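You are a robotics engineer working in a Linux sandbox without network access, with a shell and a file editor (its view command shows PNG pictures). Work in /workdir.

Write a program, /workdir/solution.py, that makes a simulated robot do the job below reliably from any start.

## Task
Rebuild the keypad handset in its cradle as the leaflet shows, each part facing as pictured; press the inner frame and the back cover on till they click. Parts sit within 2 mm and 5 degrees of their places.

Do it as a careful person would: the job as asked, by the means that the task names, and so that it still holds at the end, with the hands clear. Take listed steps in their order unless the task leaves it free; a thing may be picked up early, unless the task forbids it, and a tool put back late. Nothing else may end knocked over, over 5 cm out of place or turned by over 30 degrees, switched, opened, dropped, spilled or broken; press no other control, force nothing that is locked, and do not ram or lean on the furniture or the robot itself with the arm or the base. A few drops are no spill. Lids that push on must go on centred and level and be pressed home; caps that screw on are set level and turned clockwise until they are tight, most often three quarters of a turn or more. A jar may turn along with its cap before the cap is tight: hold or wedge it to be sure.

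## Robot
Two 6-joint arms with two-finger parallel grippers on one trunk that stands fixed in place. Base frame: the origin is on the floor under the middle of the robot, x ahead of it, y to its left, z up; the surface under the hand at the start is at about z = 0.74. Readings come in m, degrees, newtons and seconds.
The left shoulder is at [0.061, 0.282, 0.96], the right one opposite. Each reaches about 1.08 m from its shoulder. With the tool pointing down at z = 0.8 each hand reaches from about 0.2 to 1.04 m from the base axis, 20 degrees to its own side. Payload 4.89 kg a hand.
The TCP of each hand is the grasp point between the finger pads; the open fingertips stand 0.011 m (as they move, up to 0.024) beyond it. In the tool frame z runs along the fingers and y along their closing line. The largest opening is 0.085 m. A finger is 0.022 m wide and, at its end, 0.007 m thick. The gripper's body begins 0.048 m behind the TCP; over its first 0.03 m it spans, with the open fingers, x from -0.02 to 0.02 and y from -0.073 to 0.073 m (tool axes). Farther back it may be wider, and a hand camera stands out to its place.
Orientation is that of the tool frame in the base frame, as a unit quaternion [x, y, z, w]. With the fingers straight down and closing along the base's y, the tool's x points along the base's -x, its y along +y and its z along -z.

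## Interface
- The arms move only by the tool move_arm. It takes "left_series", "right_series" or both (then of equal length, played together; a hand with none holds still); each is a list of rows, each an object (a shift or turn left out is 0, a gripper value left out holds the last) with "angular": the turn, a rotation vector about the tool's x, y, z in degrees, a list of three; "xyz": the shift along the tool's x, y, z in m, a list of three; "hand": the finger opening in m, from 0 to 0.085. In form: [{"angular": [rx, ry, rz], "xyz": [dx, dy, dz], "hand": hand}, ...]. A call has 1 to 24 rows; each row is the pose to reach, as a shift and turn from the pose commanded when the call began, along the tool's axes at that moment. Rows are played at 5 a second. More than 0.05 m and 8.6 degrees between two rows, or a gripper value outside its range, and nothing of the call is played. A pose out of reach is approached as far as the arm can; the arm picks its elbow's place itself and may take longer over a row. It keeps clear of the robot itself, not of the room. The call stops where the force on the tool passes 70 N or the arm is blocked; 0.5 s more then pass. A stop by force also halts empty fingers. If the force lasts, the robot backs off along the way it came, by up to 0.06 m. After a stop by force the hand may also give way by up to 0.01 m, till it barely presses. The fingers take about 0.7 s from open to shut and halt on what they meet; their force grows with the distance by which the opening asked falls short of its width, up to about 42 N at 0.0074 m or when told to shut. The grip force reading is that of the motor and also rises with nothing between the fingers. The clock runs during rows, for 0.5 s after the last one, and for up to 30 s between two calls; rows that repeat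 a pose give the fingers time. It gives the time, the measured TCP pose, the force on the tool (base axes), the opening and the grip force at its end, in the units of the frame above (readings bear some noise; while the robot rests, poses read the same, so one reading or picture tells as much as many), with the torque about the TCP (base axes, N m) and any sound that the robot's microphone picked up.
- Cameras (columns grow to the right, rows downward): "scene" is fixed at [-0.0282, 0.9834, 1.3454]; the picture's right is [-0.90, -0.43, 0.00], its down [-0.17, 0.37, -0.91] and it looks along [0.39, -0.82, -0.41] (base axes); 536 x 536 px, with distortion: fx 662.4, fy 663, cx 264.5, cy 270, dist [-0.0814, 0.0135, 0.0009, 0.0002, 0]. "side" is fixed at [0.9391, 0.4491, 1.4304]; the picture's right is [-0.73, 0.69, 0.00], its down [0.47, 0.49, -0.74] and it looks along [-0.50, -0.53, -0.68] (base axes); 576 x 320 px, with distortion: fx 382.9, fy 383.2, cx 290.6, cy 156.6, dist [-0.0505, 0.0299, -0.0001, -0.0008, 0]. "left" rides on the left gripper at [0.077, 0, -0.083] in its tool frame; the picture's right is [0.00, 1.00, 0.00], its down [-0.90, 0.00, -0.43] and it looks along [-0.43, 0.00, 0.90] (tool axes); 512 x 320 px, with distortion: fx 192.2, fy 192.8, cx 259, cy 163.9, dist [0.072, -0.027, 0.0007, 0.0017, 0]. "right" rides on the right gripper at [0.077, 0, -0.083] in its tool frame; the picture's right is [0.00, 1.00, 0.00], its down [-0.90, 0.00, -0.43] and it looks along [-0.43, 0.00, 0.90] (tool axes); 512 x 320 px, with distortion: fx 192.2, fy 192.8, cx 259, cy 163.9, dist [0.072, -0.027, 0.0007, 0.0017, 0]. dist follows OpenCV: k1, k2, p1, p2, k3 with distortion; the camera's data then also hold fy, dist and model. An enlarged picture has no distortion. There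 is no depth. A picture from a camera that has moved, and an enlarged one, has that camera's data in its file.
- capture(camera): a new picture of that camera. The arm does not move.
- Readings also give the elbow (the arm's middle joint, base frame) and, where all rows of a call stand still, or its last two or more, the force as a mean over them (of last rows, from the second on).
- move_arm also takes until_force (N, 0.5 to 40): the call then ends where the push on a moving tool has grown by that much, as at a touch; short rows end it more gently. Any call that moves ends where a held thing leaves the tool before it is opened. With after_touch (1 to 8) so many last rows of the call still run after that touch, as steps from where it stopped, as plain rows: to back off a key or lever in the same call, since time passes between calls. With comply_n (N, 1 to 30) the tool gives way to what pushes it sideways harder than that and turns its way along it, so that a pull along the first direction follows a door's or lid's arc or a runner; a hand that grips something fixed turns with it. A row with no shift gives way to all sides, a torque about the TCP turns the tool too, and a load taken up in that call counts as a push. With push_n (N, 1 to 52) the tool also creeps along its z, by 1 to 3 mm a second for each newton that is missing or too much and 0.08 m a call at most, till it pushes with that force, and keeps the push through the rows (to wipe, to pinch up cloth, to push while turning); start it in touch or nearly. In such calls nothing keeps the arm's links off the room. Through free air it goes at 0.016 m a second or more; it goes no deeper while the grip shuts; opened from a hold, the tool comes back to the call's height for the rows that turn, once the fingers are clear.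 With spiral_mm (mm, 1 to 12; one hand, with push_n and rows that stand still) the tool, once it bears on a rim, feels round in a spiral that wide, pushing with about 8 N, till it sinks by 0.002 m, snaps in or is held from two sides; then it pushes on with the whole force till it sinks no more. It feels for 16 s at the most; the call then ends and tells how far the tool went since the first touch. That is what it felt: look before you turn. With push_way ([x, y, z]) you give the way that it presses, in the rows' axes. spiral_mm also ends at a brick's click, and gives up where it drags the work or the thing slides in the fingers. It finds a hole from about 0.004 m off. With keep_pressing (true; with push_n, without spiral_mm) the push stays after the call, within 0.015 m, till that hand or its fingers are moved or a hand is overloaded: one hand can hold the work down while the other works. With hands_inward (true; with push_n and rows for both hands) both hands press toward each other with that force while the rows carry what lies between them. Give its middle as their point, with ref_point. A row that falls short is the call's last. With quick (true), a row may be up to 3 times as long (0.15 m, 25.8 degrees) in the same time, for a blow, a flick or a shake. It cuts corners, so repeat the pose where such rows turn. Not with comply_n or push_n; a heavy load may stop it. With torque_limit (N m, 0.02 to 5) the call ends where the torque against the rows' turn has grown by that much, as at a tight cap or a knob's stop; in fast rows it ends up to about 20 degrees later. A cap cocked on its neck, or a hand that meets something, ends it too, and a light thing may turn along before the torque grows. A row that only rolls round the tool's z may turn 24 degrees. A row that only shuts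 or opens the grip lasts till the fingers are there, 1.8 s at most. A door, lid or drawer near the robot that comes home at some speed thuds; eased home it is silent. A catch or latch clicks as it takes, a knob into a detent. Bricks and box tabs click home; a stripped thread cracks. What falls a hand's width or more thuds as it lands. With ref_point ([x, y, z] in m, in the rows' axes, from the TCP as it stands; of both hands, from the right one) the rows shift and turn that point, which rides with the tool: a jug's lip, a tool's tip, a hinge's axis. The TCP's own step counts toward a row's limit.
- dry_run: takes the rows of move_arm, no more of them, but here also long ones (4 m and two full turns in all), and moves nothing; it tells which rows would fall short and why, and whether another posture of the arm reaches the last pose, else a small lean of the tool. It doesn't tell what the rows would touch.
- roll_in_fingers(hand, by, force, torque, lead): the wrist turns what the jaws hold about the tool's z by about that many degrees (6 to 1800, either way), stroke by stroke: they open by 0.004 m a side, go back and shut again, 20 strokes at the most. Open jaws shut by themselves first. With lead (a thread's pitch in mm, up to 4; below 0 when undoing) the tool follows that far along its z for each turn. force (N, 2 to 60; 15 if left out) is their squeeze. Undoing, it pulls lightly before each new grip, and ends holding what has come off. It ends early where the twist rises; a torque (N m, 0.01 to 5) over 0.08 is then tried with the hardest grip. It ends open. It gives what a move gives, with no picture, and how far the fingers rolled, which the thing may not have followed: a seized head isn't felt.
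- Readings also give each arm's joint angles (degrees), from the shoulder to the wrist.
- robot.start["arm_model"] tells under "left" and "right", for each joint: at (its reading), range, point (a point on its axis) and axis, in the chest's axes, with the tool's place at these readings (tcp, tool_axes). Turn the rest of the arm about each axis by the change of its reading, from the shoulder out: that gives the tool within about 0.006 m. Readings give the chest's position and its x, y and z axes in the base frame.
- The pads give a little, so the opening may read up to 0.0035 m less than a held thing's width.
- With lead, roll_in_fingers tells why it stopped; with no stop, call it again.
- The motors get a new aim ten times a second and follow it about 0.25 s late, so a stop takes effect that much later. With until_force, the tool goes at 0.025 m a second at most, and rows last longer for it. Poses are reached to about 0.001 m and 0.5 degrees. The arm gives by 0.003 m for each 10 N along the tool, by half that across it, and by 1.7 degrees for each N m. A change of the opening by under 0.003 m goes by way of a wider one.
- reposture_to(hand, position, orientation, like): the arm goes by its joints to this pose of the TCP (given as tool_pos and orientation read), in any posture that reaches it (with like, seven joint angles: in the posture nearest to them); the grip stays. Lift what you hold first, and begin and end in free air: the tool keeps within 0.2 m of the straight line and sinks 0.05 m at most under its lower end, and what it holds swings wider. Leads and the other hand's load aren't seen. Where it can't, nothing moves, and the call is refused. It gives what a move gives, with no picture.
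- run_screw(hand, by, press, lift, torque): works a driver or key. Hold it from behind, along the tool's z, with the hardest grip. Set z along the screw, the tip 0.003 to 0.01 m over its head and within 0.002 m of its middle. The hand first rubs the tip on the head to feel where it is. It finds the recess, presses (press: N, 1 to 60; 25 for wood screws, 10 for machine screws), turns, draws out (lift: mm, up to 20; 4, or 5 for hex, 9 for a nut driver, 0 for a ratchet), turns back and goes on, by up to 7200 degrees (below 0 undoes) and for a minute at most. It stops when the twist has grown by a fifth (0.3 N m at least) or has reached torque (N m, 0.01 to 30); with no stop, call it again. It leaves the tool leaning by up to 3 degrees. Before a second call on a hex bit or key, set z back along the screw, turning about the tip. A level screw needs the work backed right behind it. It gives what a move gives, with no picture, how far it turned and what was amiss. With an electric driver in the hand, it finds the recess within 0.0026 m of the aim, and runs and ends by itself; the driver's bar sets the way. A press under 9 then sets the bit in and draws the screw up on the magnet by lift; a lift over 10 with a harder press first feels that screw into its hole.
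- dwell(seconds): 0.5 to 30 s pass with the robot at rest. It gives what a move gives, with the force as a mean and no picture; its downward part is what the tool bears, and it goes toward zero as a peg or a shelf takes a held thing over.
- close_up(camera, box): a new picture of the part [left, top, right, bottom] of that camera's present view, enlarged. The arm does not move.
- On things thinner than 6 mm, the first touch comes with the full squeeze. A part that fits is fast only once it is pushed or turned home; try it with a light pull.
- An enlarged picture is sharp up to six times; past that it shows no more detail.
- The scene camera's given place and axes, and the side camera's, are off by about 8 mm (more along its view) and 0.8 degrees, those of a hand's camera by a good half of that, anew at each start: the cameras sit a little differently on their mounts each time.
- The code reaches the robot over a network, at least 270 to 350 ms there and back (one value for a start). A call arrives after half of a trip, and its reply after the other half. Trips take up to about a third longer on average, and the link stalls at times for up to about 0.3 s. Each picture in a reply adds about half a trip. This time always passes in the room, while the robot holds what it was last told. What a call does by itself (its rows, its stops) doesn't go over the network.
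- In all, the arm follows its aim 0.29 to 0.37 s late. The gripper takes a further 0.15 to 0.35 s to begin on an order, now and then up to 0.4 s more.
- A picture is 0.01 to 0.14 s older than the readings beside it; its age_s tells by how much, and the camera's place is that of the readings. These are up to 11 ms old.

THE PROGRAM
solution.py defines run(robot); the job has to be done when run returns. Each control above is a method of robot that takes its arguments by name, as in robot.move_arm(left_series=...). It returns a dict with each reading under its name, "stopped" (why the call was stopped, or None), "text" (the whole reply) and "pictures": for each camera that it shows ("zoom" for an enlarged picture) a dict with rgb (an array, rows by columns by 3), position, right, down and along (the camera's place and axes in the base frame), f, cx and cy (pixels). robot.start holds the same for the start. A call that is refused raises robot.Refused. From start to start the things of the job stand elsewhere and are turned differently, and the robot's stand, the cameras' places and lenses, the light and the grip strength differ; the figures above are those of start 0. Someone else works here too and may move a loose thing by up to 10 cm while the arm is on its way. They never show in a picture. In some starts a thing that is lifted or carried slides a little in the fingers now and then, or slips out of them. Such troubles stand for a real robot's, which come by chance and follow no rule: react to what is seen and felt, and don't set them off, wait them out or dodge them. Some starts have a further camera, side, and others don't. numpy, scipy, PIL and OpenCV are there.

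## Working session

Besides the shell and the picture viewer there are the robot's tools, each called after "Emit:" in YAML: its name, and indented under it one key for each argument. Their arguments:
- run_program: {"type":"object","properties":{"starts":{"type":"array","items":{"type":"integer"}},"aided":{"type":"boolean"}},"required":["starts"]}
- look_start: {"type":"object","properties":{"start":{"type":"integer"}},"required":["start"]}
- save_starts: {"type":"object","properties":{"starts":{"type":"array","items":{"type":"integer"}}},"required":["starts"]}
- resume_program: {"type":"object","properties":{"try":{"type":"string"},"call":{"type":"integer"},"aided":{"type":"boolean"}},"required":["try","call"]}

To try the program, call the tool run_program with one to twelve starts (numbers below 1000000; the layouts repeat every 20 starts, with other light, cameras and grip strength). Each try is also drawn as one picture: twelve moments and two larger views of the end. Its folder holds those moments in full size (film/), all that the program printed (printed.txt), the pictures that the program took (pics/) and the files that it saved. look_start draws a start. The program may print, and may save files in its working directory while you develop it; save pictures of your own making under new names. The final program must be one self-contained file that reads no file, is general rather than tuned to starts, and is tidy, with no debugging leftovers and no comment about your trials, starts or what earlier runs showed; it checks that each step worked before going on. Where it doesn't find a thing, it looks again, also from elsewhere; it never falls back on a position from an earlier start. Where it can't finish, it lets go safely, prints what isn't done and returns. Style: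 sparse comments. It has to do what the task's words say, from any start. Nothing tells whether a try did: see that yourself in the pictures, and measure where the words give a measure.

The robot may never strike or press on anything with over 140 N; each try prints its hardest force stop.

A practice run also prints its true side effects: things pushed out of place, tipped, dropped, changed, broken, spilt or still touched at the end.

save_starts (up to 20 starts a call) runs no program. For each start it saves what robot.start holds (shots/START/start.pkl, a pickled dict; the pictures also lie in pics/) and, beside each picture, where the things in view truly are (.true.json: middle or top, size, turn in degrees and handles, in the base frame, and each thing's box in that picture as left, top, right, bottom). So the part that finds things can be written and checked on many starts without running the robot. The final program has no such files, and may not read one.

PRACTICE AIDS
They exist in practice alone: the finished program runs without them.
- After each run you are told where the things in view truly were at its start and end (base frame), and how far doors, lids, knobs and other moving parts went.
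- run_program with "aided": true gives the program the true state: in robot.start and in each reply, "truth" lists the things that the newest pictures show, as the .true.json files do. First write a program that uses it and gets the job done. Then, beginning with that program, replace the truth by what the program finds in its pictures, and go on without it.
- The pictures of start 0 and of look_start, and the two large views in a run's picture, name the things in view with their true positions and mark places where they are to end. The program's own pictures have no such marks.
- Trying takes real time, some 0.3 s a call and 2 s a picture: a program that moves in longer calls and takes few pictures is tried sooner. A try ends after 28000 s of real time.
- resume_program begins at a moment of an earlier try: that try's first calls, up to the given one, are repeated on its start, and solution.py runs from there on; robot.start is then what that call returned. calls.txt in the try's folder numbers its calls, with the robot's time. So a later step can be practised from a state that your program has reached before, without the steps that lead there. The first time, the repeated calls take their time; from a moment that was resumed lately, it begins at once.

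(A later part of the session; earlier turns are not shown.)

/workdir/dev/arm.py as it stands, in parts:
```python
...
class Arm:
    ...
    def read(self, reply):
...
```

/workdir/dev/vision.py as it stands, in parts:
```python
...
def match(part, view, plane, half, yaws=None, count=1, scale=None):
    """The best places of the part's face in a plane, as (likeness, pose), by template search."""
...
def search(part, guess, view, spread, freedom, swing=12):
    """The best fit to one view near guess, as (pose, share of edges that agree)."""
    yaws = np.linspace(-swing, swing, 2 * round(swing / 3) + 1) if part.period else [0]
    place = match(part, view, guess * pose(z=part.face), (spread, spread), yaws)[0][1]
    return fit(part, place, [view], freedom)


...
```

View /tmp/m.png

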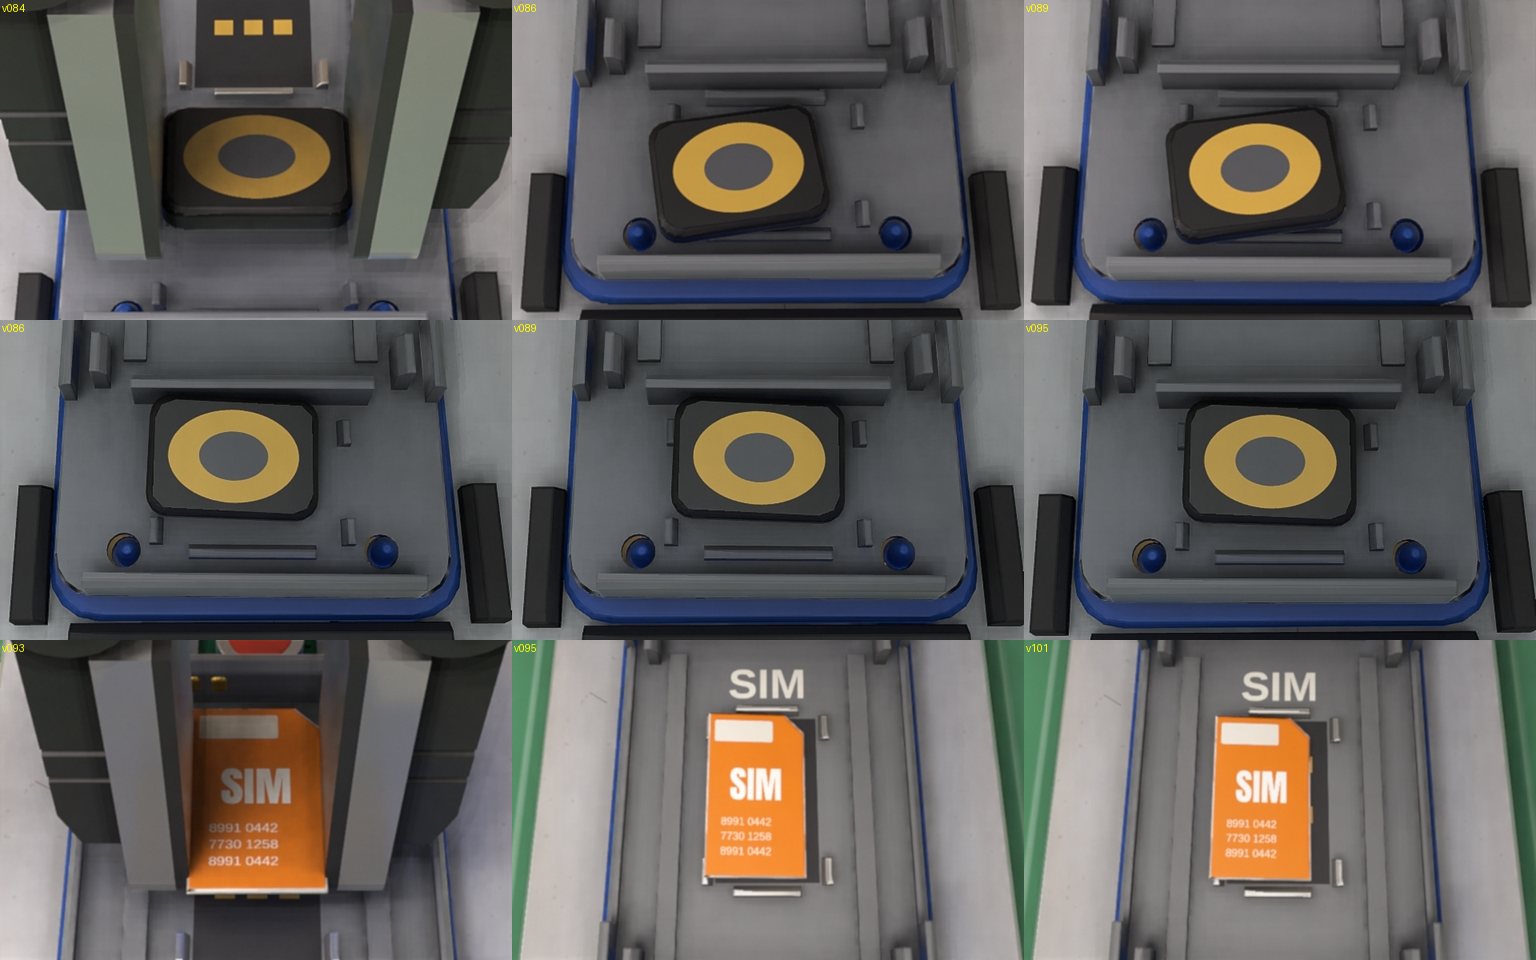

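```bash
cd /workdir && python3 - <<'E'
import re,glob
for f in sorted(glob.glob('runs/020_*/log.txt')):
    L=open(f).read().splitlines(); T={}
    for l in open(f.replace('log','trace')):
        if l[0].isdigit(): T[int(l.split()[0])]=l
    out=[]
    for l in L:
        if 'DROP' in l:
            n=int(re.match(r'\[(\d+)',l).group(1)); t=T[n+1]
            cmd=float(re.search(r'\] ([\d.]+) \{',t).group(1)); op=float(re.search(r'\] ([\d.]+) -?[\d.]+ \[',t).group(1))
            out.append(f'{cmd*1000:.0f}:{(op-cmd)*1000:+.1f}({float(t.split()[1])-float(T[n].split()[1]) if T[n].split()[1][0].isdigit() else 0:.1f})')
    print(f.split('/')[1][9:].rjust(2),*out)
E
grep -A8 -e "---- SIM" runs/020_start13/log.txt | head -24 | cut -c1-200; grep -B3 -A3 "RESULT vibration" runs/020_start13/log.txt | head -9 | cut -c1-160;  grep -A22 -e "---- back cover" runs/020_start6/log.txt | cut -c1-150
```

```text
11 9:+1.0(2.2) 37:+0.6(2.2) 39:+0.2(2.2) 13:-0.1(2.1) 11:+0.1(2.1) 21:+0.3(2.1) 16:+0.0(2.1)
12 9:-0.3(1.9) 37:+0.7(2.2) 39:+0.3(2.1) 13:+0.2(1.9) 11:+0.1(1.9) 21:+0.8(2.4) 16:+0.5(2.1)
13 9:+0.1(2.3) 37:+0.4(2.2) 39:+0.3(2.0) 13:+0.2(2.0) 11:+0.4(2.0) 21:+0.3(2.0)
14 9:+0.0(2.1) 37:-0.2(1.9) 39:+0.1(1.9) 13:-0.3(2.1) 11:+0.8(2.0) 21:+0.6(2.2) 16:-0.8(1.9)
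15 9:+0.2(1.9) 37:+0.6(1.9) 39:+0.7(2.0) 13:-0.6(1.9) 11:-0.2(1.9) 21:+14.6(2.8) 16:+0.5(2.1)
16 9:-0.5(2.1) 37:-0.3(2.1) 39:-0.3(2.4) 13:+0.3(2.1) 11:-0.2(2.2) 21:+0.2(2.0) 16:+0.1(2.1)
17 9:-0.2(2.2) 37:+0.6(2.2) 39:+0.4(2.0) 13:+0.3(2.1) 11:-0.4(2.0) 21:+5.8(2.1) 16:+0.4(2.2)
 2 9:+0.6(1.4) 37:+0.4(2.2) 39:+0.3(2.2) 13:+0.2(2.3) 11:+0.4(2.2) 21:+0.4(2.0) 16:+0.4(2.1)
 6 9:+0.4(2.0) 37:+0.6(1.9) 39:+0.7(1.8) 13:+0.1(1.9) 11:+2.6(1.3) 21:+0.8(2.0) 16:+0.5(2.1)
 7 9:-0.2(2.1) 37:+0.5(2.0) 39:+0.6(2.0) 13:+0.3(2.0) 11:-0.2(2.1) 21:+0.3(2.3)
 8 9:+0.2(2.0) 37:-0.1(1.9) 39:+0.1(2.0) 13:+0.4(2.1) 11:+0.1(1.9) 21:-0.4(1.9) 16:+0.9(1.9)
 9 9:-0.3(2.1) 37:+0.3(2.0) 39:+0.7(2.1) 13:+0.2(2.0) 11:+0.2(2.1) 21:+2.5(2.0)
[412 v106 682s] ---- SIM card ((0.24 [ 441.83 -317.83  754.98] 137) (0.24 [ 438.8  -292.93  754.98] 178) (0.22 [ 442.44 -303.86  754.98] 178))
[414 v107 686s] ---- SIM card ((0.15 [ 428.47 -122.36  754.98] 14) (0.11 [ 360.44 -112.64  754.98] -3) (0.11 [ 323.39 -112.04  754.98] 82))
[416 v108 692s] ---- SIM card ((0.23 [ 441.23 -314.07  754.98] 137) (0.23 [ 440.62 -294.03  754.98] 178) (0.19 [ 444.26 -303.75  754.98] 165))
[418 v109 697s] ---- SIM card ((0.16 [ 363.22 -112.25  754.98] -17) (0.15 [ 363.22 -123.79  754.98] -3) (0.11 [ 326.17 -109.21  754.98] 69))
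[421 v110 704s] ---- SIM card ((0.20 [523.22 370.64 754.98] -127) (0.18 [533.55 370.03 754.98] -127) (0.17 [474.63 370.03 754.98] -127))
[423 v111 708s] ---- SIM card ((0.20 [269.08  81.24 754.98] -17) (0.20 [270.29  95.21 754.98] -31) (0.20 [270.29 196.03 754.98] -31))
[425 v112 713s] ---- SIM card ((0.21 [527.48 375.38 754.98] -127) (0.20 [516.54 374.78 754.98] -127) (0.19 [426.65 375.99 754.98] -127))
[425 v112 713s] MISS it was not found
[429 v114 722s] find SIM card 2 <[416.33  50.66 770.83] [  2.81   3.62 -15.39]> 0.18 -0.57
[429 v114 722s] find SIM card 13 <[415.49  47.74 771.79] [-36.2    0.42 -14.05]> 0.26 -0.50
[429 v114 722s] RESULT SIM card None
[433 v115 734s] track <[ 0.16 -0.04  0.  ] [-0.   -0.    0.02]> 0.85 [412.74  49.48 761.88]
[435 v116 737s] ---- SIM card ((0.25 [ 436.88 -286.76  754.98] 178) (0.23 [ 440.52 -297.08  754.98] 178) (0.22 [ 443.56 -311.05  754.98] 165))
[439 v118 744s] find SIM card 4 <[ 434.3  -287.41  762.06] [  -1.26   -0.82 -160.95]> 0.17 0.18
[439 v118 744s] find SIM card 26 <[ 435.32 -290.53  761.68] [  -4.74   -5.38 -161.73]> 0.17 0.19
[441 v119 752s] ---- SIM card ((0.17 [274.1  141.34 754.98] -31) (0.17 [274.1  127.37 754.98] -31) (0.16 [274.7  157.13 754.98] -31))
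[443 v120 757s] ---- SIM card ((0.23 [ 440.52 -292.72  754.98] 178) (0.23 [ 441.74 -314.58  754.98] 137) (0.20 [ 443.56 -303.04  754.98] 178))
[445 v121 762s] ---- SIM card ((0.13 [ 327.9  -107.9   754.98] 41) (0.10 [ 350.98 -107.29  754.98] 41) (0.09 [ 200.95 -293.76  754.98] 165))
[448 v122 769s] ---- SIM card ((0.23 [274.7  119.27 754.98] -31) (0.22 [274.7  130.21 754.98] -31) (0.22 [274.7  153.29 754.98] -31))
[450 v123 774s] ---- SIM card ((0.20 [268.98 127.5  754.98] -31) (0.20 [268.98 227.11 754.98] -31) (0.19 [268.37 137.82 754.98] -17))
[452 v124 778s] ---- SIM card ((0.21 [469.68 376.09 754.98] -127) (0.20 [421.69 376.09 754.98] -127) (0.20 [274.7  298.95 754.98] -17))
[452 v124 778s] MISS it was not found
[456 v126 787s] find SIM card 2 <[415.78  49.01 770.03] [ -9.21   5.04 -15.99]> 0.20 -0.59
[456 v126 787s] find SIM card 13 <[416.39  47.76 769.71] [-34.46   1.97 -13.72]> 0.23 -0.53
[208 v56 343s] down <[ 0.04 -0.06  4.54] [-0.34 -0.55 -0.38]> [-0.3  0.6  0.4] 0
[214 v58 351s] find vibration motor 2 <[444.9   49.51 768.52] [0.49 2.12 0.04]> 0.64 0.82
[214 v58 351s] find vibration motor 13 <[445.01  50.37 768.83] [11.76  0.12  0.05]> 0.68 0.81
[214 v58 351s] RESULT vibration motor <[-0.8   0.77  0.44] [11.76  0.11  0.01]>
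[220 v58 364s] NUDGE vibration motor -0.15 [-0.6  0.1  2.8]
[221 v58 369s]    nudged -0.05
[225 v59 374s] track <[-0.39 -0.65 -0.  ] [ 0.    0.   -0.17]> 0.85 [412.17  48.93 761.88]
[229 v61 378s] find vibration motor 2 <[445.67  48.85 768.02] [ 0.51  2.12 -0.13]> 0.62 0.81
[229 v61 378s] find vibration motor 13 <[445.78  49.66 768.36] [11.37  0.02 -0.13]> 0.66 0.81
[422 v110 647s] ---- back cover ((0.38 [ 629.66 -277.43  748.08] -36) (-0.09 [ 599.66 -259.09  748.08] 148) (-0.25 [ 659.66 -295.76  748.08] -32))
[426 v112 653s] find back cover 4 <[ 631.37 -280.41  746.5 ] [  7.46   3.05 -34.6 ]> 0.69 0.38
[426 v112 653s] find back cover 26 <[ 631.37 -280.41  746.5 ] [  7.45   3.05 -34.6 ]> 0.69 0.38
[429 v113 661s] before <[ 632.11 -280.83  746.43] [  7.45   3.06 -34.68]> <[ 0.85  0.07 -0.  ] [-0.   -0.   -0.08]> 0.78
[432 v113 667s] gripped 50.00 7.30 <[0.12 0.01 0.2 ] [ 0.14  0.31 -0.1 ]>
[433 v114 667s] load <[ 1.45 -0.08 -0.  ] [-0.   -0.    0.48]> 0.66 50.00
[437 v115 674s] in hand [ 0.01  0.02 -0.02] 0.93 0.93 50.00
[449 v116 694s] SLID [-0.09 -0.03 -4.36] 0.90 0.23 50.00
[449 v116 694s] WIGGLE <[0.9  0.09 6.44] [ 0.3  -4.25 -0.03]> [-0.8 -0.1  1.3]
[452 v117 702s] SLID [-0.11 -0.01 -4.38] 0.90 0.22 50.00
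[454 v118 705s] SLID [-0.07 -0.03 -4.48] 0.89 0.25 50.00
[463 v119 720s] SLID [-0.13  0.14 -7.95] 0.90 0.44 50.00
[463 v119 720s] WIGGLE <[ 0.67 -0.66  4.87] [-0.15 -3.84 -0.04]> [2.9 0.8 1.6]
[466 v120 729s] SLID [-0.07  0.13 -7.9 ] 0.90 0.44 50.00
[468 v121 731s] SLID [-0.1   0.21 -7.76] 0.90 0.44 50.00
[483 v122 757s] SLID [ -0.19   0.42 -11.7 ] 0.90 0.44 50.00
[483 v122 757s] WIGGLE <[-0.28 -0.22  3.29] [-0.26 -3.78 -0.08]> [ 0.9 -0.5  1.9]
[486 v123 765s] SLID [ -0.15   0.68 -10.43] 0.89 0.40 50.00
[486 v123 765s] down <[-0.96 -1.04  2.11] [-0.27 -2.48 -0.09]> [ 0.2 -0.2  1.6] 1
[492 v125 773s] find back cover 2 <[610.08  49.57 764.83] [0.1  0.1  0.34]> 0.59 0.26
[492 v125 773s] find back cover 13 <[610.07  49.57 764.83] [0.12 0.1  0.34]> 0.59 0.26
[492 v125 773s] RESULT back cover <[-3.23 -0.5   1.05] [ 0.12  0.1  -0.16]>
[495 v125 782s]    >> (heard: snap)
--
[533 v132 860s] ---- back cover ((0.66 [616.33  64.24 748.08] 0) (0.05 [581.33  65.91 748.08] 180) (-0.03 [651.33  62.57 748.08] -4))
[537 v134 866s] find back cover 4 <[610.84  50.1  763.44] [0.23 0.15 0.33]> 0.75 0.26
[540 v135 870s] before <[611.21  50.05 763.44] [0.23 0.15 0.33]> <[ 0.37 -0.06  0.  ] [0. 0. 0.]> 0.82
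[542 v135 874s] gripped 49.80 8.70 <[0.57 0.04 0.03] [-0.11 -0.2  -0.24]>
[543 v136 874s] load <[ 0.91 -0.07 -0.  ] [-0.  -0.  -0.2]> 0.66 49.80
[546 v137 878s] in hand [ 0.08 -0.06  0.14] 0.92 0.91 49.80
[554 v138 891s] in hand [-0.03 -0.08 -0.91] 0.98 0.82 49.80
[554 v138 891s] down <[-0.64 -0.18  0.81] [ 0.41 -0.75 -0.15]> [-0.1 -0.4  2. ] 2
[560 v140 898s] find back cover 2 <[610.45  50.04 763.68] [0.24 0.06 0.32]> 0.69 0.34
[560 v140 898s] find back cover 13 <[610.45  50.04 763.68] [0.24 0.06 0.32]> 0.69 0.34
[560 v140 898s] RESULT back cover <[-2.86 -0.04 -0.1 ] [ 0.24  0.06 -0.18]>
[565 v140 910s] FEEL back cover 0.15 [-0.5 -1.   3.6]
[566 v140 913s] press 8 [-1.5 -1.7  6.3] -0.05 1
[567 v140 915s] pressed 0.35
```

```bash
cd /workdir; ls; ls dev; wc -l dev/vision.py dev/arm.py dev/job.py dev/debug.py; cat dev/job.py
```

```text
__pycache__
all.txt
dev
pics
runs
shots
solution.py
start0
arm.py
arm_v2.py
base.py
build.sh
buildx.sh
cal0.py
d0.npy
debug.py
e1.py
e2.py
e3.py
e4.py
geo.py
job.py
job_v1.py
job_v2.py
mont.py
ov.py
show.sh
stitch.py
t1.py
t2.py
t3.py
t4.py
t5.py
t6.py
vision.py
vision_v2.py
  362 dev/vision.py
  161 dev/arm.py
  409 dev/job.py
   64 dev/debug.py
  996 total


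# ---------------------------------------------------------------- the job

TABLE = 740.0
MAT_TOP, STAND_TOP = -13.9, -6.9  # from the front shell's underside


class Step:
    """Where a part goes in the front shell's frame, and how it is handled.

    Heights are from the part's underside: tip is that of the fingertips in the grip, rim that of the walls
    round its seat, and floor that of whatever stops the fingertips there. spot is where it may be pressed.
    """

    def __init__(self, part, side, x, z, tip, rim, floor, across=False, along=0.0, spot=(0, 0), snaps=False):
        self.part, self.side, self.seat = part, side, pose(x, 0, z)
        self.tip, self.rim, self.floor, self.along, self.snaps = tip, rim, floor, along, snaps
        self.turn = 90 if across else 0
        self.width = part.size[0 if across else 1]
        self.spot = pose(spot[0], 0, part.mark.patches[-1][1] + reach(0), rz=spot[1])
        self.large = part.radius > 50


STEPS = [
    Step(EARPIECE, 'left', 48.5, 2.0, tip=-2.6, rim=1.6, floor=1.9, across=True, spot=(-1.5, 90)),
    Step(DISPLAY, 'left', 19.6, 2.0, tip=-2.5, rim=1.6, floor=0.0),
    Step(KEYPAD, 'left', -25.9, 2.0, tip=-2.5, rim=1.6, floor=0.0),
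    Step(BOARD, 'left', 0.0, 5.3, tip=-4.1, rim=4.2, floor=-3.3),
    Step(MOTOR, 'left', 33.25, 6.5, tip=-2.0, rim=1.5, floor=1.5),
    Step(CAMERA, 'left', 47.7, 6.5, tip=-1.0, rim=1.5, floor=1.5, along=2.8),
    Step(FRAME, 'right', 0.0, 6.5, tip=-3.8, rim=7.0, floor=-4.5, spot=(-4.35, 0), snaps=True),
    Step(SPEAKER, 'right', -43.0, 7.5, tip=-1.6, rim=1.5, floor=7.2, spot=(0, 90)),
    Step(SIM, 'right', -4.35, 7.5, tip=-4.5, rim=1.0, floor=1.4),
    Step(BATTERY, 'right', -4.3, 8.5, tip=-0.3, rim=4.5, floor=1.0),
    Step(COVER, 'right', 0.0, 1.8, tip=3.5, rim=12.5, floor=0.0, snaps=True),
]


def level(place):
    return pose(*place.p, rz=place.yaw)


def handset(steps, hiding):
    """What shows of the shell and the parts of these steps, where the part of hiding may cover some."""
    patches = list(SHELL.patches)
    for step in steps + hiding:
        patches += [(outline + step.seat.p[:2], z + step.seat.p[2], colour, sharp and index > 0 and step in steps)
                    for index, (outline, z, colour, sharp) in enumerate(step.part.patches)]
    return Part('handset', SHELL.size, patches)


class Load:
    """A part in the fingers, and its pose in the hand's frame."""

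    def __init__(self, arm, step, held):
        self.arm, self.step, self.part = arm, step, step.part.mark
        view = self.view(held)
        place, score = fit(self.part, view.hand * held, [view], (30, 30, 0.001, 0.001, 0.001, 0.3))
        note('load', (held.inv() * view.hand.inv() * place), score, arm.opening)
        if score < 0.3:
            raise Miss('it is not in the fingers as planned')
        self.first = self.held = view.hand.inv() * place
        self.slide = np.zeros(3)
        self.scale = np.clip(120 / self.part.radius, 2, 8)
        _, mask, half = self.part.paint(self.scale, margin=0)
        self.mask = cv2.erode(mask, np.ones((5, 5)), borderValue=0)[..., None] * np.ones(3, np.float32)
        self.half = half / self.scale
        self.looks = self.texture(view, self.slide)

    def view(self, held):
        if abs(self.arm.opening - self.step.width) > 1.6:
            raise Miss('the fingers do not hold it')
        return self.arm.look_at(self.part, self.arm.at * held, 12)

    def slid(self, slide):
        """Its pose after it has moved ahead, up and nose down between the pads."""
        middle = self.first((0, 0, self.part.face))
        return pose(*(middle + (slide[0], 0, slide[1])), ry=slide[2]) * pose(*-middle) * self.first

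    def texture(self, view, slide):
        image = tones(view.plan(view.hand * self.slid(slide) * pose(z=self.part.face), self.half, self.scale)[0])
        fine, coarse = (cv2.GaussianBlur(image * self.mask, (0, 0), s) / (cv2.GaussianBlur(self.mask, (0, 0), s) + 1e-6)
                        for s in (1.3, 5))
        detail = ((fine - coarse) * self.mask).ravel()
        return detail / norm(detail)

    def check(self):
        """Looks whether the part has slid, and follows it if so."""
        view = self.view(self.held)
        alike = lambda slide: float(self.texture(view, slide) @ self.looks)
        cost = lambda slide: ((slide / (6, 50, 10 + 3000 / self.part.radius)) ** 2).sum() - alike(slide)
        guesses = [self.slide]
        if alike(self.slide) < 0.6:
            guesses += [np.array([0, z, pitch]) for z in np.arange(-9, 3, 0.6) for pitch in range(-16, 17, 2)]
        start = min(guesses, key=cost)
        corners = start + np.vstack([np.zeros(3), 0.3 * np.eye(3)])
        self.slide = minimize(cost, start, method='Nelder-Mead',
                              options={'initial_simplex': corners, 'xatol': 0.03, 'fatol': 1}).x
        note('SLID' if norm(self.slide) > 1 else 'in hand', self.slide, alike(self.slide), alike(np.zeros(3)), self.arm.opening)
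        if alike(self.slide) < 0.3:
            raise Miss('it has turned in the fingers')
        self.held = self.slid(self.slide)
        return view.hand * self.held


class Job:
    def __init__(self, robot):
        self.robot = robot
        self.arms = {side: Arm(robot, side) for side in ('left', 'right')}
        self.arm = None
        self.middle = np.array([520.0, 0.0])
        self.cruise = TABLE + 100
        self.shell = None
        self.done = []

    # ------------------------------------------------------------ getting ready

    def mat_middle(self):
        x, y = np.meshgrid(np.arange(200, 900, 10.0), np.arange(-600, 600, 10.0), indexing='ij')
        grid = np.stack([x, y, np.full_like(x, TABLE + 8)], -1)
        votes = np.zeros(x.shape)
        for picture in self.robot.start['pictures'].values():
            colours, inside = View(picture, given_eye(picture)).sample(grid)
            tone = tones(colours)
            votes += inside & (tone[..., 1] < -0.2) & (tone[..., 2] < -0.05)
        green = cv2.morphologyEx((votes > 0).astype(np.uint8), cv2.MORPH_CLOSE, np.ones((9, 9)))
        green = cv2.morphologyEx(green, cv2.MORPH_OPEN, np.ones((7, 7)))
        count, labels, stats, _ = cv2.connectedComponentsWithStats(green)
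        return grid[labels == 1 + stats[1:, 4].argmax()].mean(0)[:2] if count > 1 else self.middle

    def park(self, arm):
        arm.travel(pose(470, self.middle[1] + arm.sign * 380, TABLE + 280), TABLE + 150)

    def use(self, side):
        """Makes this the working arm, with the other out of its way."""
        if self.arm is not self.arms[side]:
            self.park(self.arms['left' if side == 'right' else 'right'])
            self.arm = self.arms[side]
        return self.arm

    def survey(self, x, y, half):
        self.arm.travel(pose(x + 10, y, TABLE + 220), self.cruise, opening=85)
        corners = box(x, y, 2 * half[0], 2 * half[1])
        return self.arm.look(np.c_[corners, np.full(8, TABLE + 15)], 0)

    def find_shell(self):
        for shift in ((0, 0), (0, 150), (0, -150), (-120, 0), (80, 0)):
            x, y = self.middle + shift
            view = self.survey(x, y, (110, 150))
            alike, shell = match(SHELL, view, pose(x, y, TABLE + 24), (100, 140))[0]
            note('shell', alike, shell)
            if alike > 0.45:
                self.middle = shell.p[:2]
                return shell
        raise Trouble('the front shell was not found')

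    def calibrate(self, guess):
        """Finds the camera's true mount from views of the front shell and a touch of its floor."""
        arm, views = self.arm, []
        for x, y, z, yaw in ((55, 0, 75, 0), (-10, 0, 50, 0), (30, 45, 60, 0),
                             (0, -60, 55, -90), (0, 5, 45, -90), (0, 30, 55, 80)):
            arm.travel(guess * pose(x, y * arm.sign, z, rz=yaw * arm.sign), guess.p[2] + 45, opening=85)
            views.append(arm.look(guess(np.c_[box(-3, 0, 88, 36), np.full(8, 2)]), 10))
            if len(views) == 1:
                seen = search(SHELL, guess, views[0], 25, FLAT)[0]
                guess = pose(*seen.p[:2], guess.p[2], rz=seen.yaw)
        edges = []
        for view in views:
            place = match(SHELL, view, guess.moved(z=2), (25, 25), np.arange(-3, 4, 1.5), scale=2)[0][1]
            for freedom, span in ((FLAT, 3.0), (FLAT, 2.0), (FREE, 2.0)):
                place, score = fit(SHELL, place, [view], freedom, span)
            note('calib view', score)
            if score > 0.6:
                edges.append((view, find_edges(SHELL, place, view, 0.5)))
        if len(edges) < 4:
            raise Miss('the front shell was not seen well enough')

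        def errors(x, floor=None):
            mount, shell = CAMERA_MOUNT * pose(*x[:6]), guess * pose(*x[6:9], rz=x[9])
            off = np.concatenate([misfit(v, e, shell, v.hand * mount) for v, e in edges])
            height = mount.p[2] - CAMERA_MOUNT.p[2] if floor is None else shell.p[2] + SHELL.face - floor
            return np.r_[off, x[:6] / 50, 100 * height]

        x = least_squares(errors, np.zeros(10)).x
        spot = guess * pose(*x[6:9], rz=x[9]) * pose(19.5, 0, SHELL.face + reach(0))
        arm.travel(spot.moved(z=25), guess.p[2] + 45, opening=0)
        if arm.go(spot.moved(z=-25), step=2.2, rest=0, until_force=2, comply_n=8):
            raise Miss('the front shell was not felt where it was seen')
        arm.touch(3)
        floor = arm.at.p[2] - reach(0)
        arm.go(arm.at.moved(z=25), rest=0)
        x = least_squares(errors, x, args=(floor,)).x
        note('calib', x, guess * pose(*x[6:9], rz=x[9]), np.std(errors(x, floor)), floor, np.median(arm.offsets, 0))
        if np.std(errors(x, floor)) > 0.4:
            raise Miss('the views of the front shell do not agree')
        arm.mount = CAMERA_MOUNT * pose(*x[:6])
        return guess * pose(*x[6:9], rz=x[9])

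    def prepare(self):
        self.middle = self.mat_middle()
        self.use('right')
        shells = [self.find_shell()]
        for side in ('right', 'left'):
            self.use(side)
            shells.append(self.again(3, lambda: self.calibrate(shells[-1])))
        self.shell = Pose((*shells[2].p[:2], (shells[1].p[2] + shells[2].p[2]) / 2), shells[2].R)
        self.cruise = self.shell.p[2] + 52

    def again(self, times, action):
        for attempt in range(1, times + 1):
            try:
                return action()
            except Miss as miss:
                note('MISS', miss)
                if attempt == times:
                    raise
                self.let_go()

    def let_go(self):
        """Sets down what the hand may hold, and lifts it clear."""
        arm = self.arm
        if arm.squeeze > 4 and arm.opening > 4:
            arm.go(Pose((*arm.at.p[:2], TABLE), arm.at.R), step=4, rest=0, until_force=2)
            arm.grip(arm.opening + 4)
        if arm.at.p[2] < self.cruise:
            arm.go(Pose((*arm.at.p[:2], self.cruise), arm.at.R), step=15)

    # ------------------------------------------------------------ finding things

    def inspect(self, part, guess, ahead=45, margin=18):
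        """A close picture from above."""
        height = max(guess.p[2] + 45 + 0.35 * part.radius, self.cruise)
        self.arm.travel(pose(guess.p[0] + ahead, guess.p[1], height), self.cruise, opening=70)
        return self.arm.look_at(part, guess, margin)

    def track(self, hiding=()):
        """Follows the handset, which has some play in its cradle."""
        model = handset(self.done, list(hiding))
        view = self.inspect(model, self.shell, margin=8)
        place, score = fit(model, self.shell, [view], LEVEL, 3.0)
        note('track', self.shell.inv() * place, score, place.p)
        if score > 0.35:
            self.shell = level(Pose((*place.p[:2], self.shell.p[2]), place.R))

    def locate(self, step, aside):
        part, sign = step.part, self.arms[step.side].sign
        rest = self.shell.p[2] + (MAT_TOP if part is COVER else STAND_TOP)
        for x, y in ((0, 210), (0, 20), (0, 400), (-160, 200), (0, -210), (-160, -200), (0, -400)):
            self.use('left' if y * sign > 0 else 'right')
            x, y = self.middle + (x - aside, y * sign + aside)
            view = self.survey(x, y, (140, 210))
            found = match(part, view, pose(x, y, rest + part.face), (120, 170), count=3)
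            note('----', part.name, [(round(a, 2), b.p, round(b.yaw)) for a, b in found])
            for guess in (guess for alike, guess in found if alike > 0.25):
                views = [self.inspect(part, guess, ahead) for ahead in (45, 0)]
                place = find(part, [guess, guess * pose(rz=180)][:1 + (part.period == 360)], views, 12)
                if place is not None:
                    return self.rested(part, place, views)
        raise Miss('it was not found')

    def rested(self, part, place, views):
        """The pose made level, if the part lies flat on a stand or on the mat."""
        for top in self.shell.p[2] + np.array([STAND_TOP, MAT_TOP]):
            if abs(place.p[2] - top - 0.3) < 1.8 and place.tilt < np.clip(60 / part.radius, 1.5, 5):
                return fit(part, level(Pose((*place.p[:2], top), place.R)), views[:1])[0]
        return place

    def measure(self, step):
        """Where the part lies, from its seat; None if it is not about there."""
        part, seat = step.part.mark, self.shell * step.seat
        views = [self.inspect(part, seat, ahead) for ahead in (0, 45)]
        place = find(part, [seat], views[::-1], 9, swing=24)
        note('RESULT', part.name, place and seat.inv() * place)
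        if place is not None and (seat.inv() * place).p[2] > -3:
            return seat.inv() * place

    # ------------------------------------------------------------ fitting a part

    def hold(self, step, place):
        """The hand's pose on the part, turned so that the wrist stays in range at both ends of the way."""
        holds = [pose(step.along, 0, step.tip + reach(step.width), rz=step.turn + turn) for turn in (0, 180)]
        return min(holds, key=lambda h: max(abs(self.arm.wrist(p * h)) for p in (place, self.shell * step.seat)))

    def pick(self, step, place):
        arm, part = self.arm, step.part
        if part.period < 360:
            place = place * pose(rz=wrap(place.yaw, part.period or 0.01) - place.yaw)
        hold = self.hold(step, place)
        arm.travel(place * hold.moved(z=part.size[2] - step.tip + 7), self.cruise, opening=step.width + 8)
        seen, score = fit(part, place, [arm.look_at(part, place)])
        note('before', seen, place.inv() * seen, score)
        if score < 0.45:
            raise Miss('it is no longer where it was seen')
        goal = seen * hold
        tips = goal(np.c_[box(0, 0, 22, step.width + 8), np.full(8, -reach(step.width))])
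        ground = min(self.shell.p[2] + MAT_TOP, seen(np.c_[box(0, 0, *part.size[:2]), np.zeros(8)])[:, 2].min())
        goal = goal.moved(z=max(0, ground - tips[:, 2].min()))
        if not arm.settle(goal, 0.7, 0.45):
            note('met something', arm.at.p - goal.p, arm.force)
            if arm.at.p[2] - goal.p[2] > part.size[2] - step.tip:
                raise Miss('the fingers met something')
        arm.grip(step.width - 3)
        held = arm.at.inv() * seen
        note('gripped', arm.opening, arm.squeeze, held * hold)
        return Load(arm, step, Pose(held.p * (1, 0, 1), hold.inv().R))

    def put(self, step, load):
        arm, seat = self.arm, self.shell * step.seat
        above = lambda height: (seat * load.held.inv()).moved(z=height)
        gap = lambda: max(0, step.floor + reach(step.width) + load.held.p[2])
        arm.go(Pose((*arm.at.p[:2], self.cruise), arm.at.R), step=10, rest=0)
        for _ in range(3):
            arm.travel(above(max(step.rim, gap()) + 7), self.cruise)
            load.check()
            if gap() > step.rim:
                # The fingers find no room lower down; opened a little, they guide the part's last way.
                arm.settle(above(gap() + 0.9), 0.3, 0.7, tries=10)
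                note('DROP', seat.inv() * arm.at * load.held, (arm.at * load.held).p, arm.force, arm.stopped)
                arm.grip(step.width + 1)
                break
            arm.settle(above(step.rim + 1.5), 0.4, 0.8)
            arm.touch(2)
            deep = lambda: (seat.inv() * load.check()).p[2] < gap() + 1.2 + step.snaps
            if deep():
                break
            note('WIGGLE', seat.inv() * arm.at * load.held, arm.force)
            arm.wiggle()
            arm.touch(2)
            if deep():
                break
        note('down', seat.inv() * arm.at * load.held, arm.force, arm.snaps)
        arm.grip(step.width + 4.5)
        arm.settle(arm.at.moved(z=12), tries=1)

    def press(self, height, snaps):
        """Presses till it clicks, or shows by its height that it has."""
        arm = self.arm
        for force in (8, 15, 25):
            arm.push(force, 8)
            note('press', force, arm.force, arm.at.p[2] - height, arm.snaps - snaps)
            if arm.snaps > snaps:
                break
        arm.push(2, 8)
        note('pressed', arm.at.p[2] - height)
        return arm.snaps > snaps or arm.at.p[2] < height + 0.45

    def bed(self, step, snaps):
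        """Looks and feels whether the part is down in its place, and nudges it there if it lies near."""
        arm = self.arm
        for nudges in range(4):
            off = self.measure(step)
            if off is None:
                return False
            seat = self.shell * step.seat
            height = (seat * step.spot).p[2]
            spot = level(seat * off) * step.spot * pose(rz=0 if arm.sign > 0 or not step.spot.yaw else 180)
            spot = spot.moved(z=11 * np.sin(np.radians(off.tilt)))
            arm.travel(spot.moved(z=10), self.cruise, opening=0)
            arm.settle(spot.moved(z=3), 0.7, 1, tries=2)
            arm.touch(2.5, height - 2)
            rise = arm.at.p[2] - height
            home = (np.abs(off.p[:2]).max() < (3 if step.large else 1.7) and abs(off.yaw) < 4
                    and off.tilt < 3 + 0.5 * nudges and -1.5 < rise < 0.6 + 0.1 * nudges + 1.3 * step.snaps)
            note('FEEL' if home else 'NUDGE', step.part.name, rise, arm.force)
            if not home:
                downhill = off.R[:2, 2] / max(norm(off.R[:2, 2]), 0.05)
                arm.wiggle(seat.R[:2, :2] @ (0.7 * downhill - off.p[:2]), -off.yaw)
                note('   nudged', arm.at.p[2] - height)
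            elif step.snaps:
                home = self.press(height, snaps)
            arm.go(arm.at.moved(z=15), step=5, rest=0)
            if home:
                return True
            if not step.large:
                self.track([step])
        return False

    def install(self, step):
        snaps = {arm: arm.snaps for arm in self.arms.values()}
        for attempt in range(6):
            try:
                self.use(step.side)
                if not (attempt and step.large):
                    self.track()
                self.put(step, self.pick(step, self.locate(step, 25 * (attempt % 3))))
            except Miss as miss:
                note('MISS', miss)
                self.let_go()
            if self.again(3, lambda: self.bed(step, snaps[self.arm])):
                return
        raise Trouble('it could not be brought into its place')

    def run(self):
        try:
            self.prepare()
            for step in STEPS:
                self.install(step)
                self.done.append(step)
        except (Trouble, self.robot.Refused) as trouble:
            names = [step.part.name for step in STEPS if step not in self.done]
            print(f'Stopped at the {names[0]}: {trouble}. Not fitted: {", ".join(names)}.')
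            note('STOPPED', trouble)
            self.let_go()
        self.park(self.arm)


def run(robot):
    Job(robot).run()
```

```bash
cd /workdir; cat dev/arm.py; cat dev/debug.py; cat dev/build.sh dev/buildx.sh dev/show.sh
```

```text
# ---------------------------------------------------------------- the arms
# A hand's frame lies at its TCP, with z up and x ahead when the fingers point down and close along y.

FLIP = np.diag([-1.0, 1.0, -1.0])
CAMERA_MOUNT = Pose((-76.85, 0, 82.7), pose(ry=-25.47).R @ np.array([[0, 1, 0], [1, 0, 0], [0, 0, -1]]))


class Trouble(Exception):
    """The job cannot go on."""


class Miss(Trouble):
    """An attempt went wrong and may be made again."""


def reach(opening):
    """How far the fingertips stand beyond the TCP."""
    return np.sqrt(57.0 ** 2 - ((opening - 12.3) / 2) ** 2) - 32.9


def given_eye(picture):
    axes = np.array([picture['right'], picture['down'], picture['along']]).T
    return Pose(1000 * np.array(picture['position']), Rotation.from_matrix(axes).as_matrix())


class Arm:
    def __init__(self, robot, side):
        self.robot, self.side = robot, side
        self.sign = 1 if side == 'left' else -1
        self.lens = robot.start['pictures'][side]
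        self.mount = CAMERA_MOUNT
        self.offsets = []
        self.snaps = 0
        self.base = 1000 * np.array(robot.start['arm_model'][side]['point'][0][:2])
        self.read(robot.start)

    def read(self, reply):
        turn = Rotation.from_quat(reply[self.side + '_orientation']).as_matrix()
        self.at = Pose(1000 * np.array(reply[self.side + '_tool_pos']), turn @ FLIP)
        self.opening = 1000 * reply[self.side + '_opening']
        self.force = np.array(reply[self.side + '_wrist_force'])
        self.squeeze = reply[self.side + '_finger_force']
        self.stopped = reply['stopped']
        self.listen(reply)

    def listen(self, reply):
        self.snaps += any(line.startswith('heard') and ('snap' in line or 'click' in line)
                          for line in reply['text'].splitlines())
        return reply

    def play(self, steps, opening=None, **options):
        rows = [{'xyz': (FLIP @ s[:3] / 1000).tolist(), 'angular': (FLIP @ s[3:]).tolist()} for s in steps]
        if opening is not None:
            for row in rows:
                row['hand'] = float(np.clip(opening, 0, 85)) / 1000
        self.read(self.robot.move_arm(**{self.side + '_series': rows}, **options))
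        if self.stopped and 'left the tool' in self.stopped:
            raise Miss('it slipped out of the fingers')

    def heading(self, p):
        x, y = p[:2] - self.base
        return np.degrees(np.arctan2(y, x) + self.sign * np.arcsin(min(1.0, 127 / np.hypot(x, y))))

    def wrist(self, place):
        return wrap(place.yaw - self.heading(place.p))

    def go(self, goal, opening=None, step=35.0, rest=2, **options):
        """Straight to goal, turning the way that the wrist allows. False if the arm was stopped."""
        while True:
            spin = self.wrist(goal) - self.wrist(self.at) + self.heading(goal.p) - self.heading(self.at.p)
            legs = int(max(abs(spin) / 150, norm(goal.p - self.at.p) / step / 20)) + 1
            end = goal
            if legs > 1:
                end = Pose(self.at.p + (goal.p - self.at.p) / legs, pose(rz=spin / legs).R @ self.at.R)
            change = self.at.inv() * end
            change = np.r_[change.p, change.turn]
            count = min(24 - rest, int(max(norm(change[:3]) / step, norm(change[3:]) / 8)) + 1)
            self.play([change * min(i / count, 1) for i in range(1, count + rest + 1)], opening, **options)
            if self.stopped or legs == 1:
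                return not self.stopped

    def travel(self, goal, floor, opening=None):
        """To goal, by a way that keeps the TCP above floor."""
        if norm((goal.p - self.at.p)[:2]) > 6 or abs(wrap(goal.yaw - self.at.yaw)) > 10:
            if self.at.p[2] < floor - 2:
                self.go(Pose((*self.at.p[:2], floor), self.at.R), rest=0)
            if goal.p[2] < floor - 2:
                self.go(Pose((*goal.p[:2], floor), goal.R), opening, rest=0)
        if not self.go(goal, opening) or norm(goal.p - self.at.p) > 10:
            raise Miss(f'the {self.side} arm did not reach its pose')

    def settle(self, goal, lateral=0.4, vertical=0.6, tries=5):
        """Small compliant steps, until the reading is that near goal. False if the hand met something."""
        asked, rests = np.zeros(3), []
        for attempt in range(tries):
            change = self.at.inv() * goal
            askew = (np.abs(change.turn) > (0.6, 0.6, 0.42)).any()
            if norm(change.p[:2]) <= lateral + 0.02 * attempt and abs(change.p[2]) <= vertical and not askew:
                break
            rests.append(self.at.p - asked)
            shift = goal.p - np.mean(rests[-4:], 0) - asked
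            asked = asked + shift
            # The joints move in steps, so a short move is made by way of a longer one, with a slight lean.
            lean = np.copysign((0.2 + 0.03 * attempt, 0.15, 0), change.turn) * (attempt > 0)
            move = np.r_[self.at.R.T @ shift, change.turn if askew else lean]
            count = int(max(norm(shift) / 4, norm(change.turn) / 4)) + 1
            steps = [move * i / count for i in range(1, count + 1)]
            detour = [move + (0, 0, 2.5, 0, 0, 0)] * (norm(shift) < 1.5)
            self.play(detour + steps, comply_n=8, until_force=6)
            if self.stopped:
                return False
        return True

    def push(self, force, rows=10):
        self.play([np.zeros(6)] * rows, push_n=force)

    def touch(self, force=2.0, deepest=-np.inf):
        """Creeps down until the hand bears on something."""
        for _ in range(12):
            before = self.at.p[2]
            self.push(force, 5)
            if (self.force[2] > force / 2 and before - self.at.p[2] < 0.4) or self.at.p[2] < deepest:
                break

    def wiggle(self, shift=(0, 0), turn=0.0):
        """Bears down lightly while it slides by shift, and then feels about there."""
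        way = [(*(np.array(shift) * k), 0, 0, 0, turn * k) for k in np.linspace(0, 1, 6)]
        way += [np.add(way[-1], (x, y, 0, 0, 0, 0)) for x, y in ((1.3, 0), (0, 1.3), (-1.3, 0), (0, -1.3), (0, 0))
                for _ in range(3)]
        self.play([np.r_[self.at.R.T @ row[:3], row[3:]] for row in np.array(way)], push_n=2)

    def grip(self, opening):
        self.play([np.zeros(6)] * 2, opening)

    def look(self, points=None, margin=8):
        """A picture from this hand, enlarged on the given points."""
        if points is None:
            picture = self.listen(self.robot.capture(camera=self.side))['pictures'][self.side]
        else:
            uv = View(self.lens, self.at * self.mount).project(points)
            size = np.array(self.lens['rgb'].shape[1::-1])
            low, high = np.clip(uv.min(0) - margin, 0, size), np.clip(uv.max(0) + margin, 0, size)
            half = size / 2 * np.clip(((high - low) / size).max(), 1 / 6, 0.95)
            middle = np.clip((low + high) / 2, half, size - half)
            area = [int(round(v)) for v in (*(middle - half), *(middle + half))]
            picture = self.listen(self.robot.close_up(camera=self.side, box=area))['pictures']['zoom']
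        hand = given_eye(picture) * CAMERA_MOUNT.inv()
        self.offsets.append(self.at.p - hand.p)
        hand.p = hand.p + np.median(self.offsets, 0)
        if norm(hand.p - self.at.p) < 0.6:
            hand.p = (hand.p + self.at.p) / 2
        self.at = hand
        view = View(picture, hand * self.mount)
        view.hand = hand
        return view

    def look_at(self, part, place, margin=8):
        corners = box(0, 0, *part.size[:2])
        return self.look(place(np.c_[corners, np.full(8, part.face)]), margin)


import pickle as _pickle, traceback as _tb
np.set_printoptions(precision=2, suppress=True, linewidth=250)
_LOG = open('log.txt', 'w')
_N = [0, 0.0]
_VIEWS = []
_TRUE = {}

def _fmt(a):
    if isinstance(a, (float, np.floating)): return f'{a:.2f}'
    if isinstance(a, Pose): return f'<{a.p} {a.turn}>'
    if isinstance(a, (list, tuple)): return '(' + ' '.join(_fmt(b) for b in a) + ')'
    return str(a)

def note(*a):
    print(f'[{_N[0]} v{len(_VIEWS) - 1} {_N[1]:.0f}s]', *[_fmt(b) for b in a], file=_LOG, flush=True)

class _Spy:
    def __init__(self, robot):
        self._r, self.start, self.Refused = robot, robot.start, robot.Refused
        self._f = open('trace.txt', 'w')
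    def __getattr__(self, name):
        def call(**kw):
            rep = getattr(self._r, name)(**kw)
            _N[0] += 1
            _N[1] = rep.get('time') or _N[1]
            if name == 'move_arm':
                side = 'left' if 'left_series' in kw else 'right'
                rows = kw[side + '_series']
                extra = [l for l in rep['text'].splitlines() if not l.startswith(('time', 'left_', 'right_', 'chest', 'left joints', 'right joints'))]
                print(_N[0], _N[1], side, len(rows), np.array(rows[-1]['xyz']) * 1000, np.array(rows[-1]['angular']), rows[-1].get('hand'), {k: v for k, v in kw.items() if 'series' not in k}, '->', np.array(rep[side + '_tool_pos']) * 1000, rep[side + '_wrist_force'], rep[side + '_opening'], rep[side + '_finger_force'], extra, file=self._f, flush=True)
                if extra and not (len(extra) == 1 and 'changed by as much' in extra[0]): note('   >>', extra)
            else:
                extra = [l for l in rep['text'].splitlines() if l.startswith(('heard', 'stopped'))]
                if extra: note('   >>', extra)
                print(_N[0], name, kw, extra, file=self._f, flush=True)
                tr = rep.get('truth')
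                if tr:
                    if isinstance(tr, dict): tr = tr.get('things', sum([v for v in tr.values() if isinstance(v, list)], []))
                    for t in tr:
                        key = (tuple(t.get('centre', t.get('top', ()))), t.get('yaw'), t.get('tilt'))
                        if _TRUE.get(t['name']) != key:
                            print('      TRUE', t['name'], np.array(key[0]) * 1000, key[1:], file=self._f, flush=True)
                            _TRUE[t['name']] = key
            return rep
        return call

_look = Arm.look
def _look2(self, *a, **k):
    v = _look(self, *a, **k)
    cv2.imwrite(f'v{len(_VIEWS):03d}.png', v.rgb[::-1, ::-1, ::-1].astype(np.uint8))
    _VIEWS.append(dict(f=v.f, centre=v.centre, dist=v.dist, eye=(v.eye.p, v.eye.R), hand=(v.hand.p, v.hand.R), side=self.side, opening=self.opening, offset=self.offsets[-1]))
    _pickle.dump(_VIEWS, open('views.pkl', 'wb'))
    return v
Arm.look = _look2

_run = run
def run(robot):
    try:
        _run(_Spy(robot))
    except Exception:
        note(_tb.format_exc())
        raise
cd /workdir; cat dev/vision.py dev/arm.py dev/job.py dev/debug.py > solution.py; python3 -m py_compile solution.py
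cd /workdir; cat dev/vision.py dev/arm.py dev/job.py dev/$1 dev/debug.py > solution.py; python3 -m py_compile solution.py
echo "=========== $1 calls $2-$3"; awk -v a=$2 -v b=$3 '{ if ($1 ~ /^[0-9]+$/) n=$1; if (n>=a && n<=b) print }' /workdir/runs/$1/trace.txt | sed -e "s/; the commanded pose is now the measured one//; s/'comply_n': 8, 'until_force': 6/C/; s/'camera': //" | cut -c1-230; awk -v a=$2 -v b=$3 '{ n=substr($1,2)+0; if (n>=a && n<=b) print }' /workdir/runs/$1/log.txt | cut -c1-200
```

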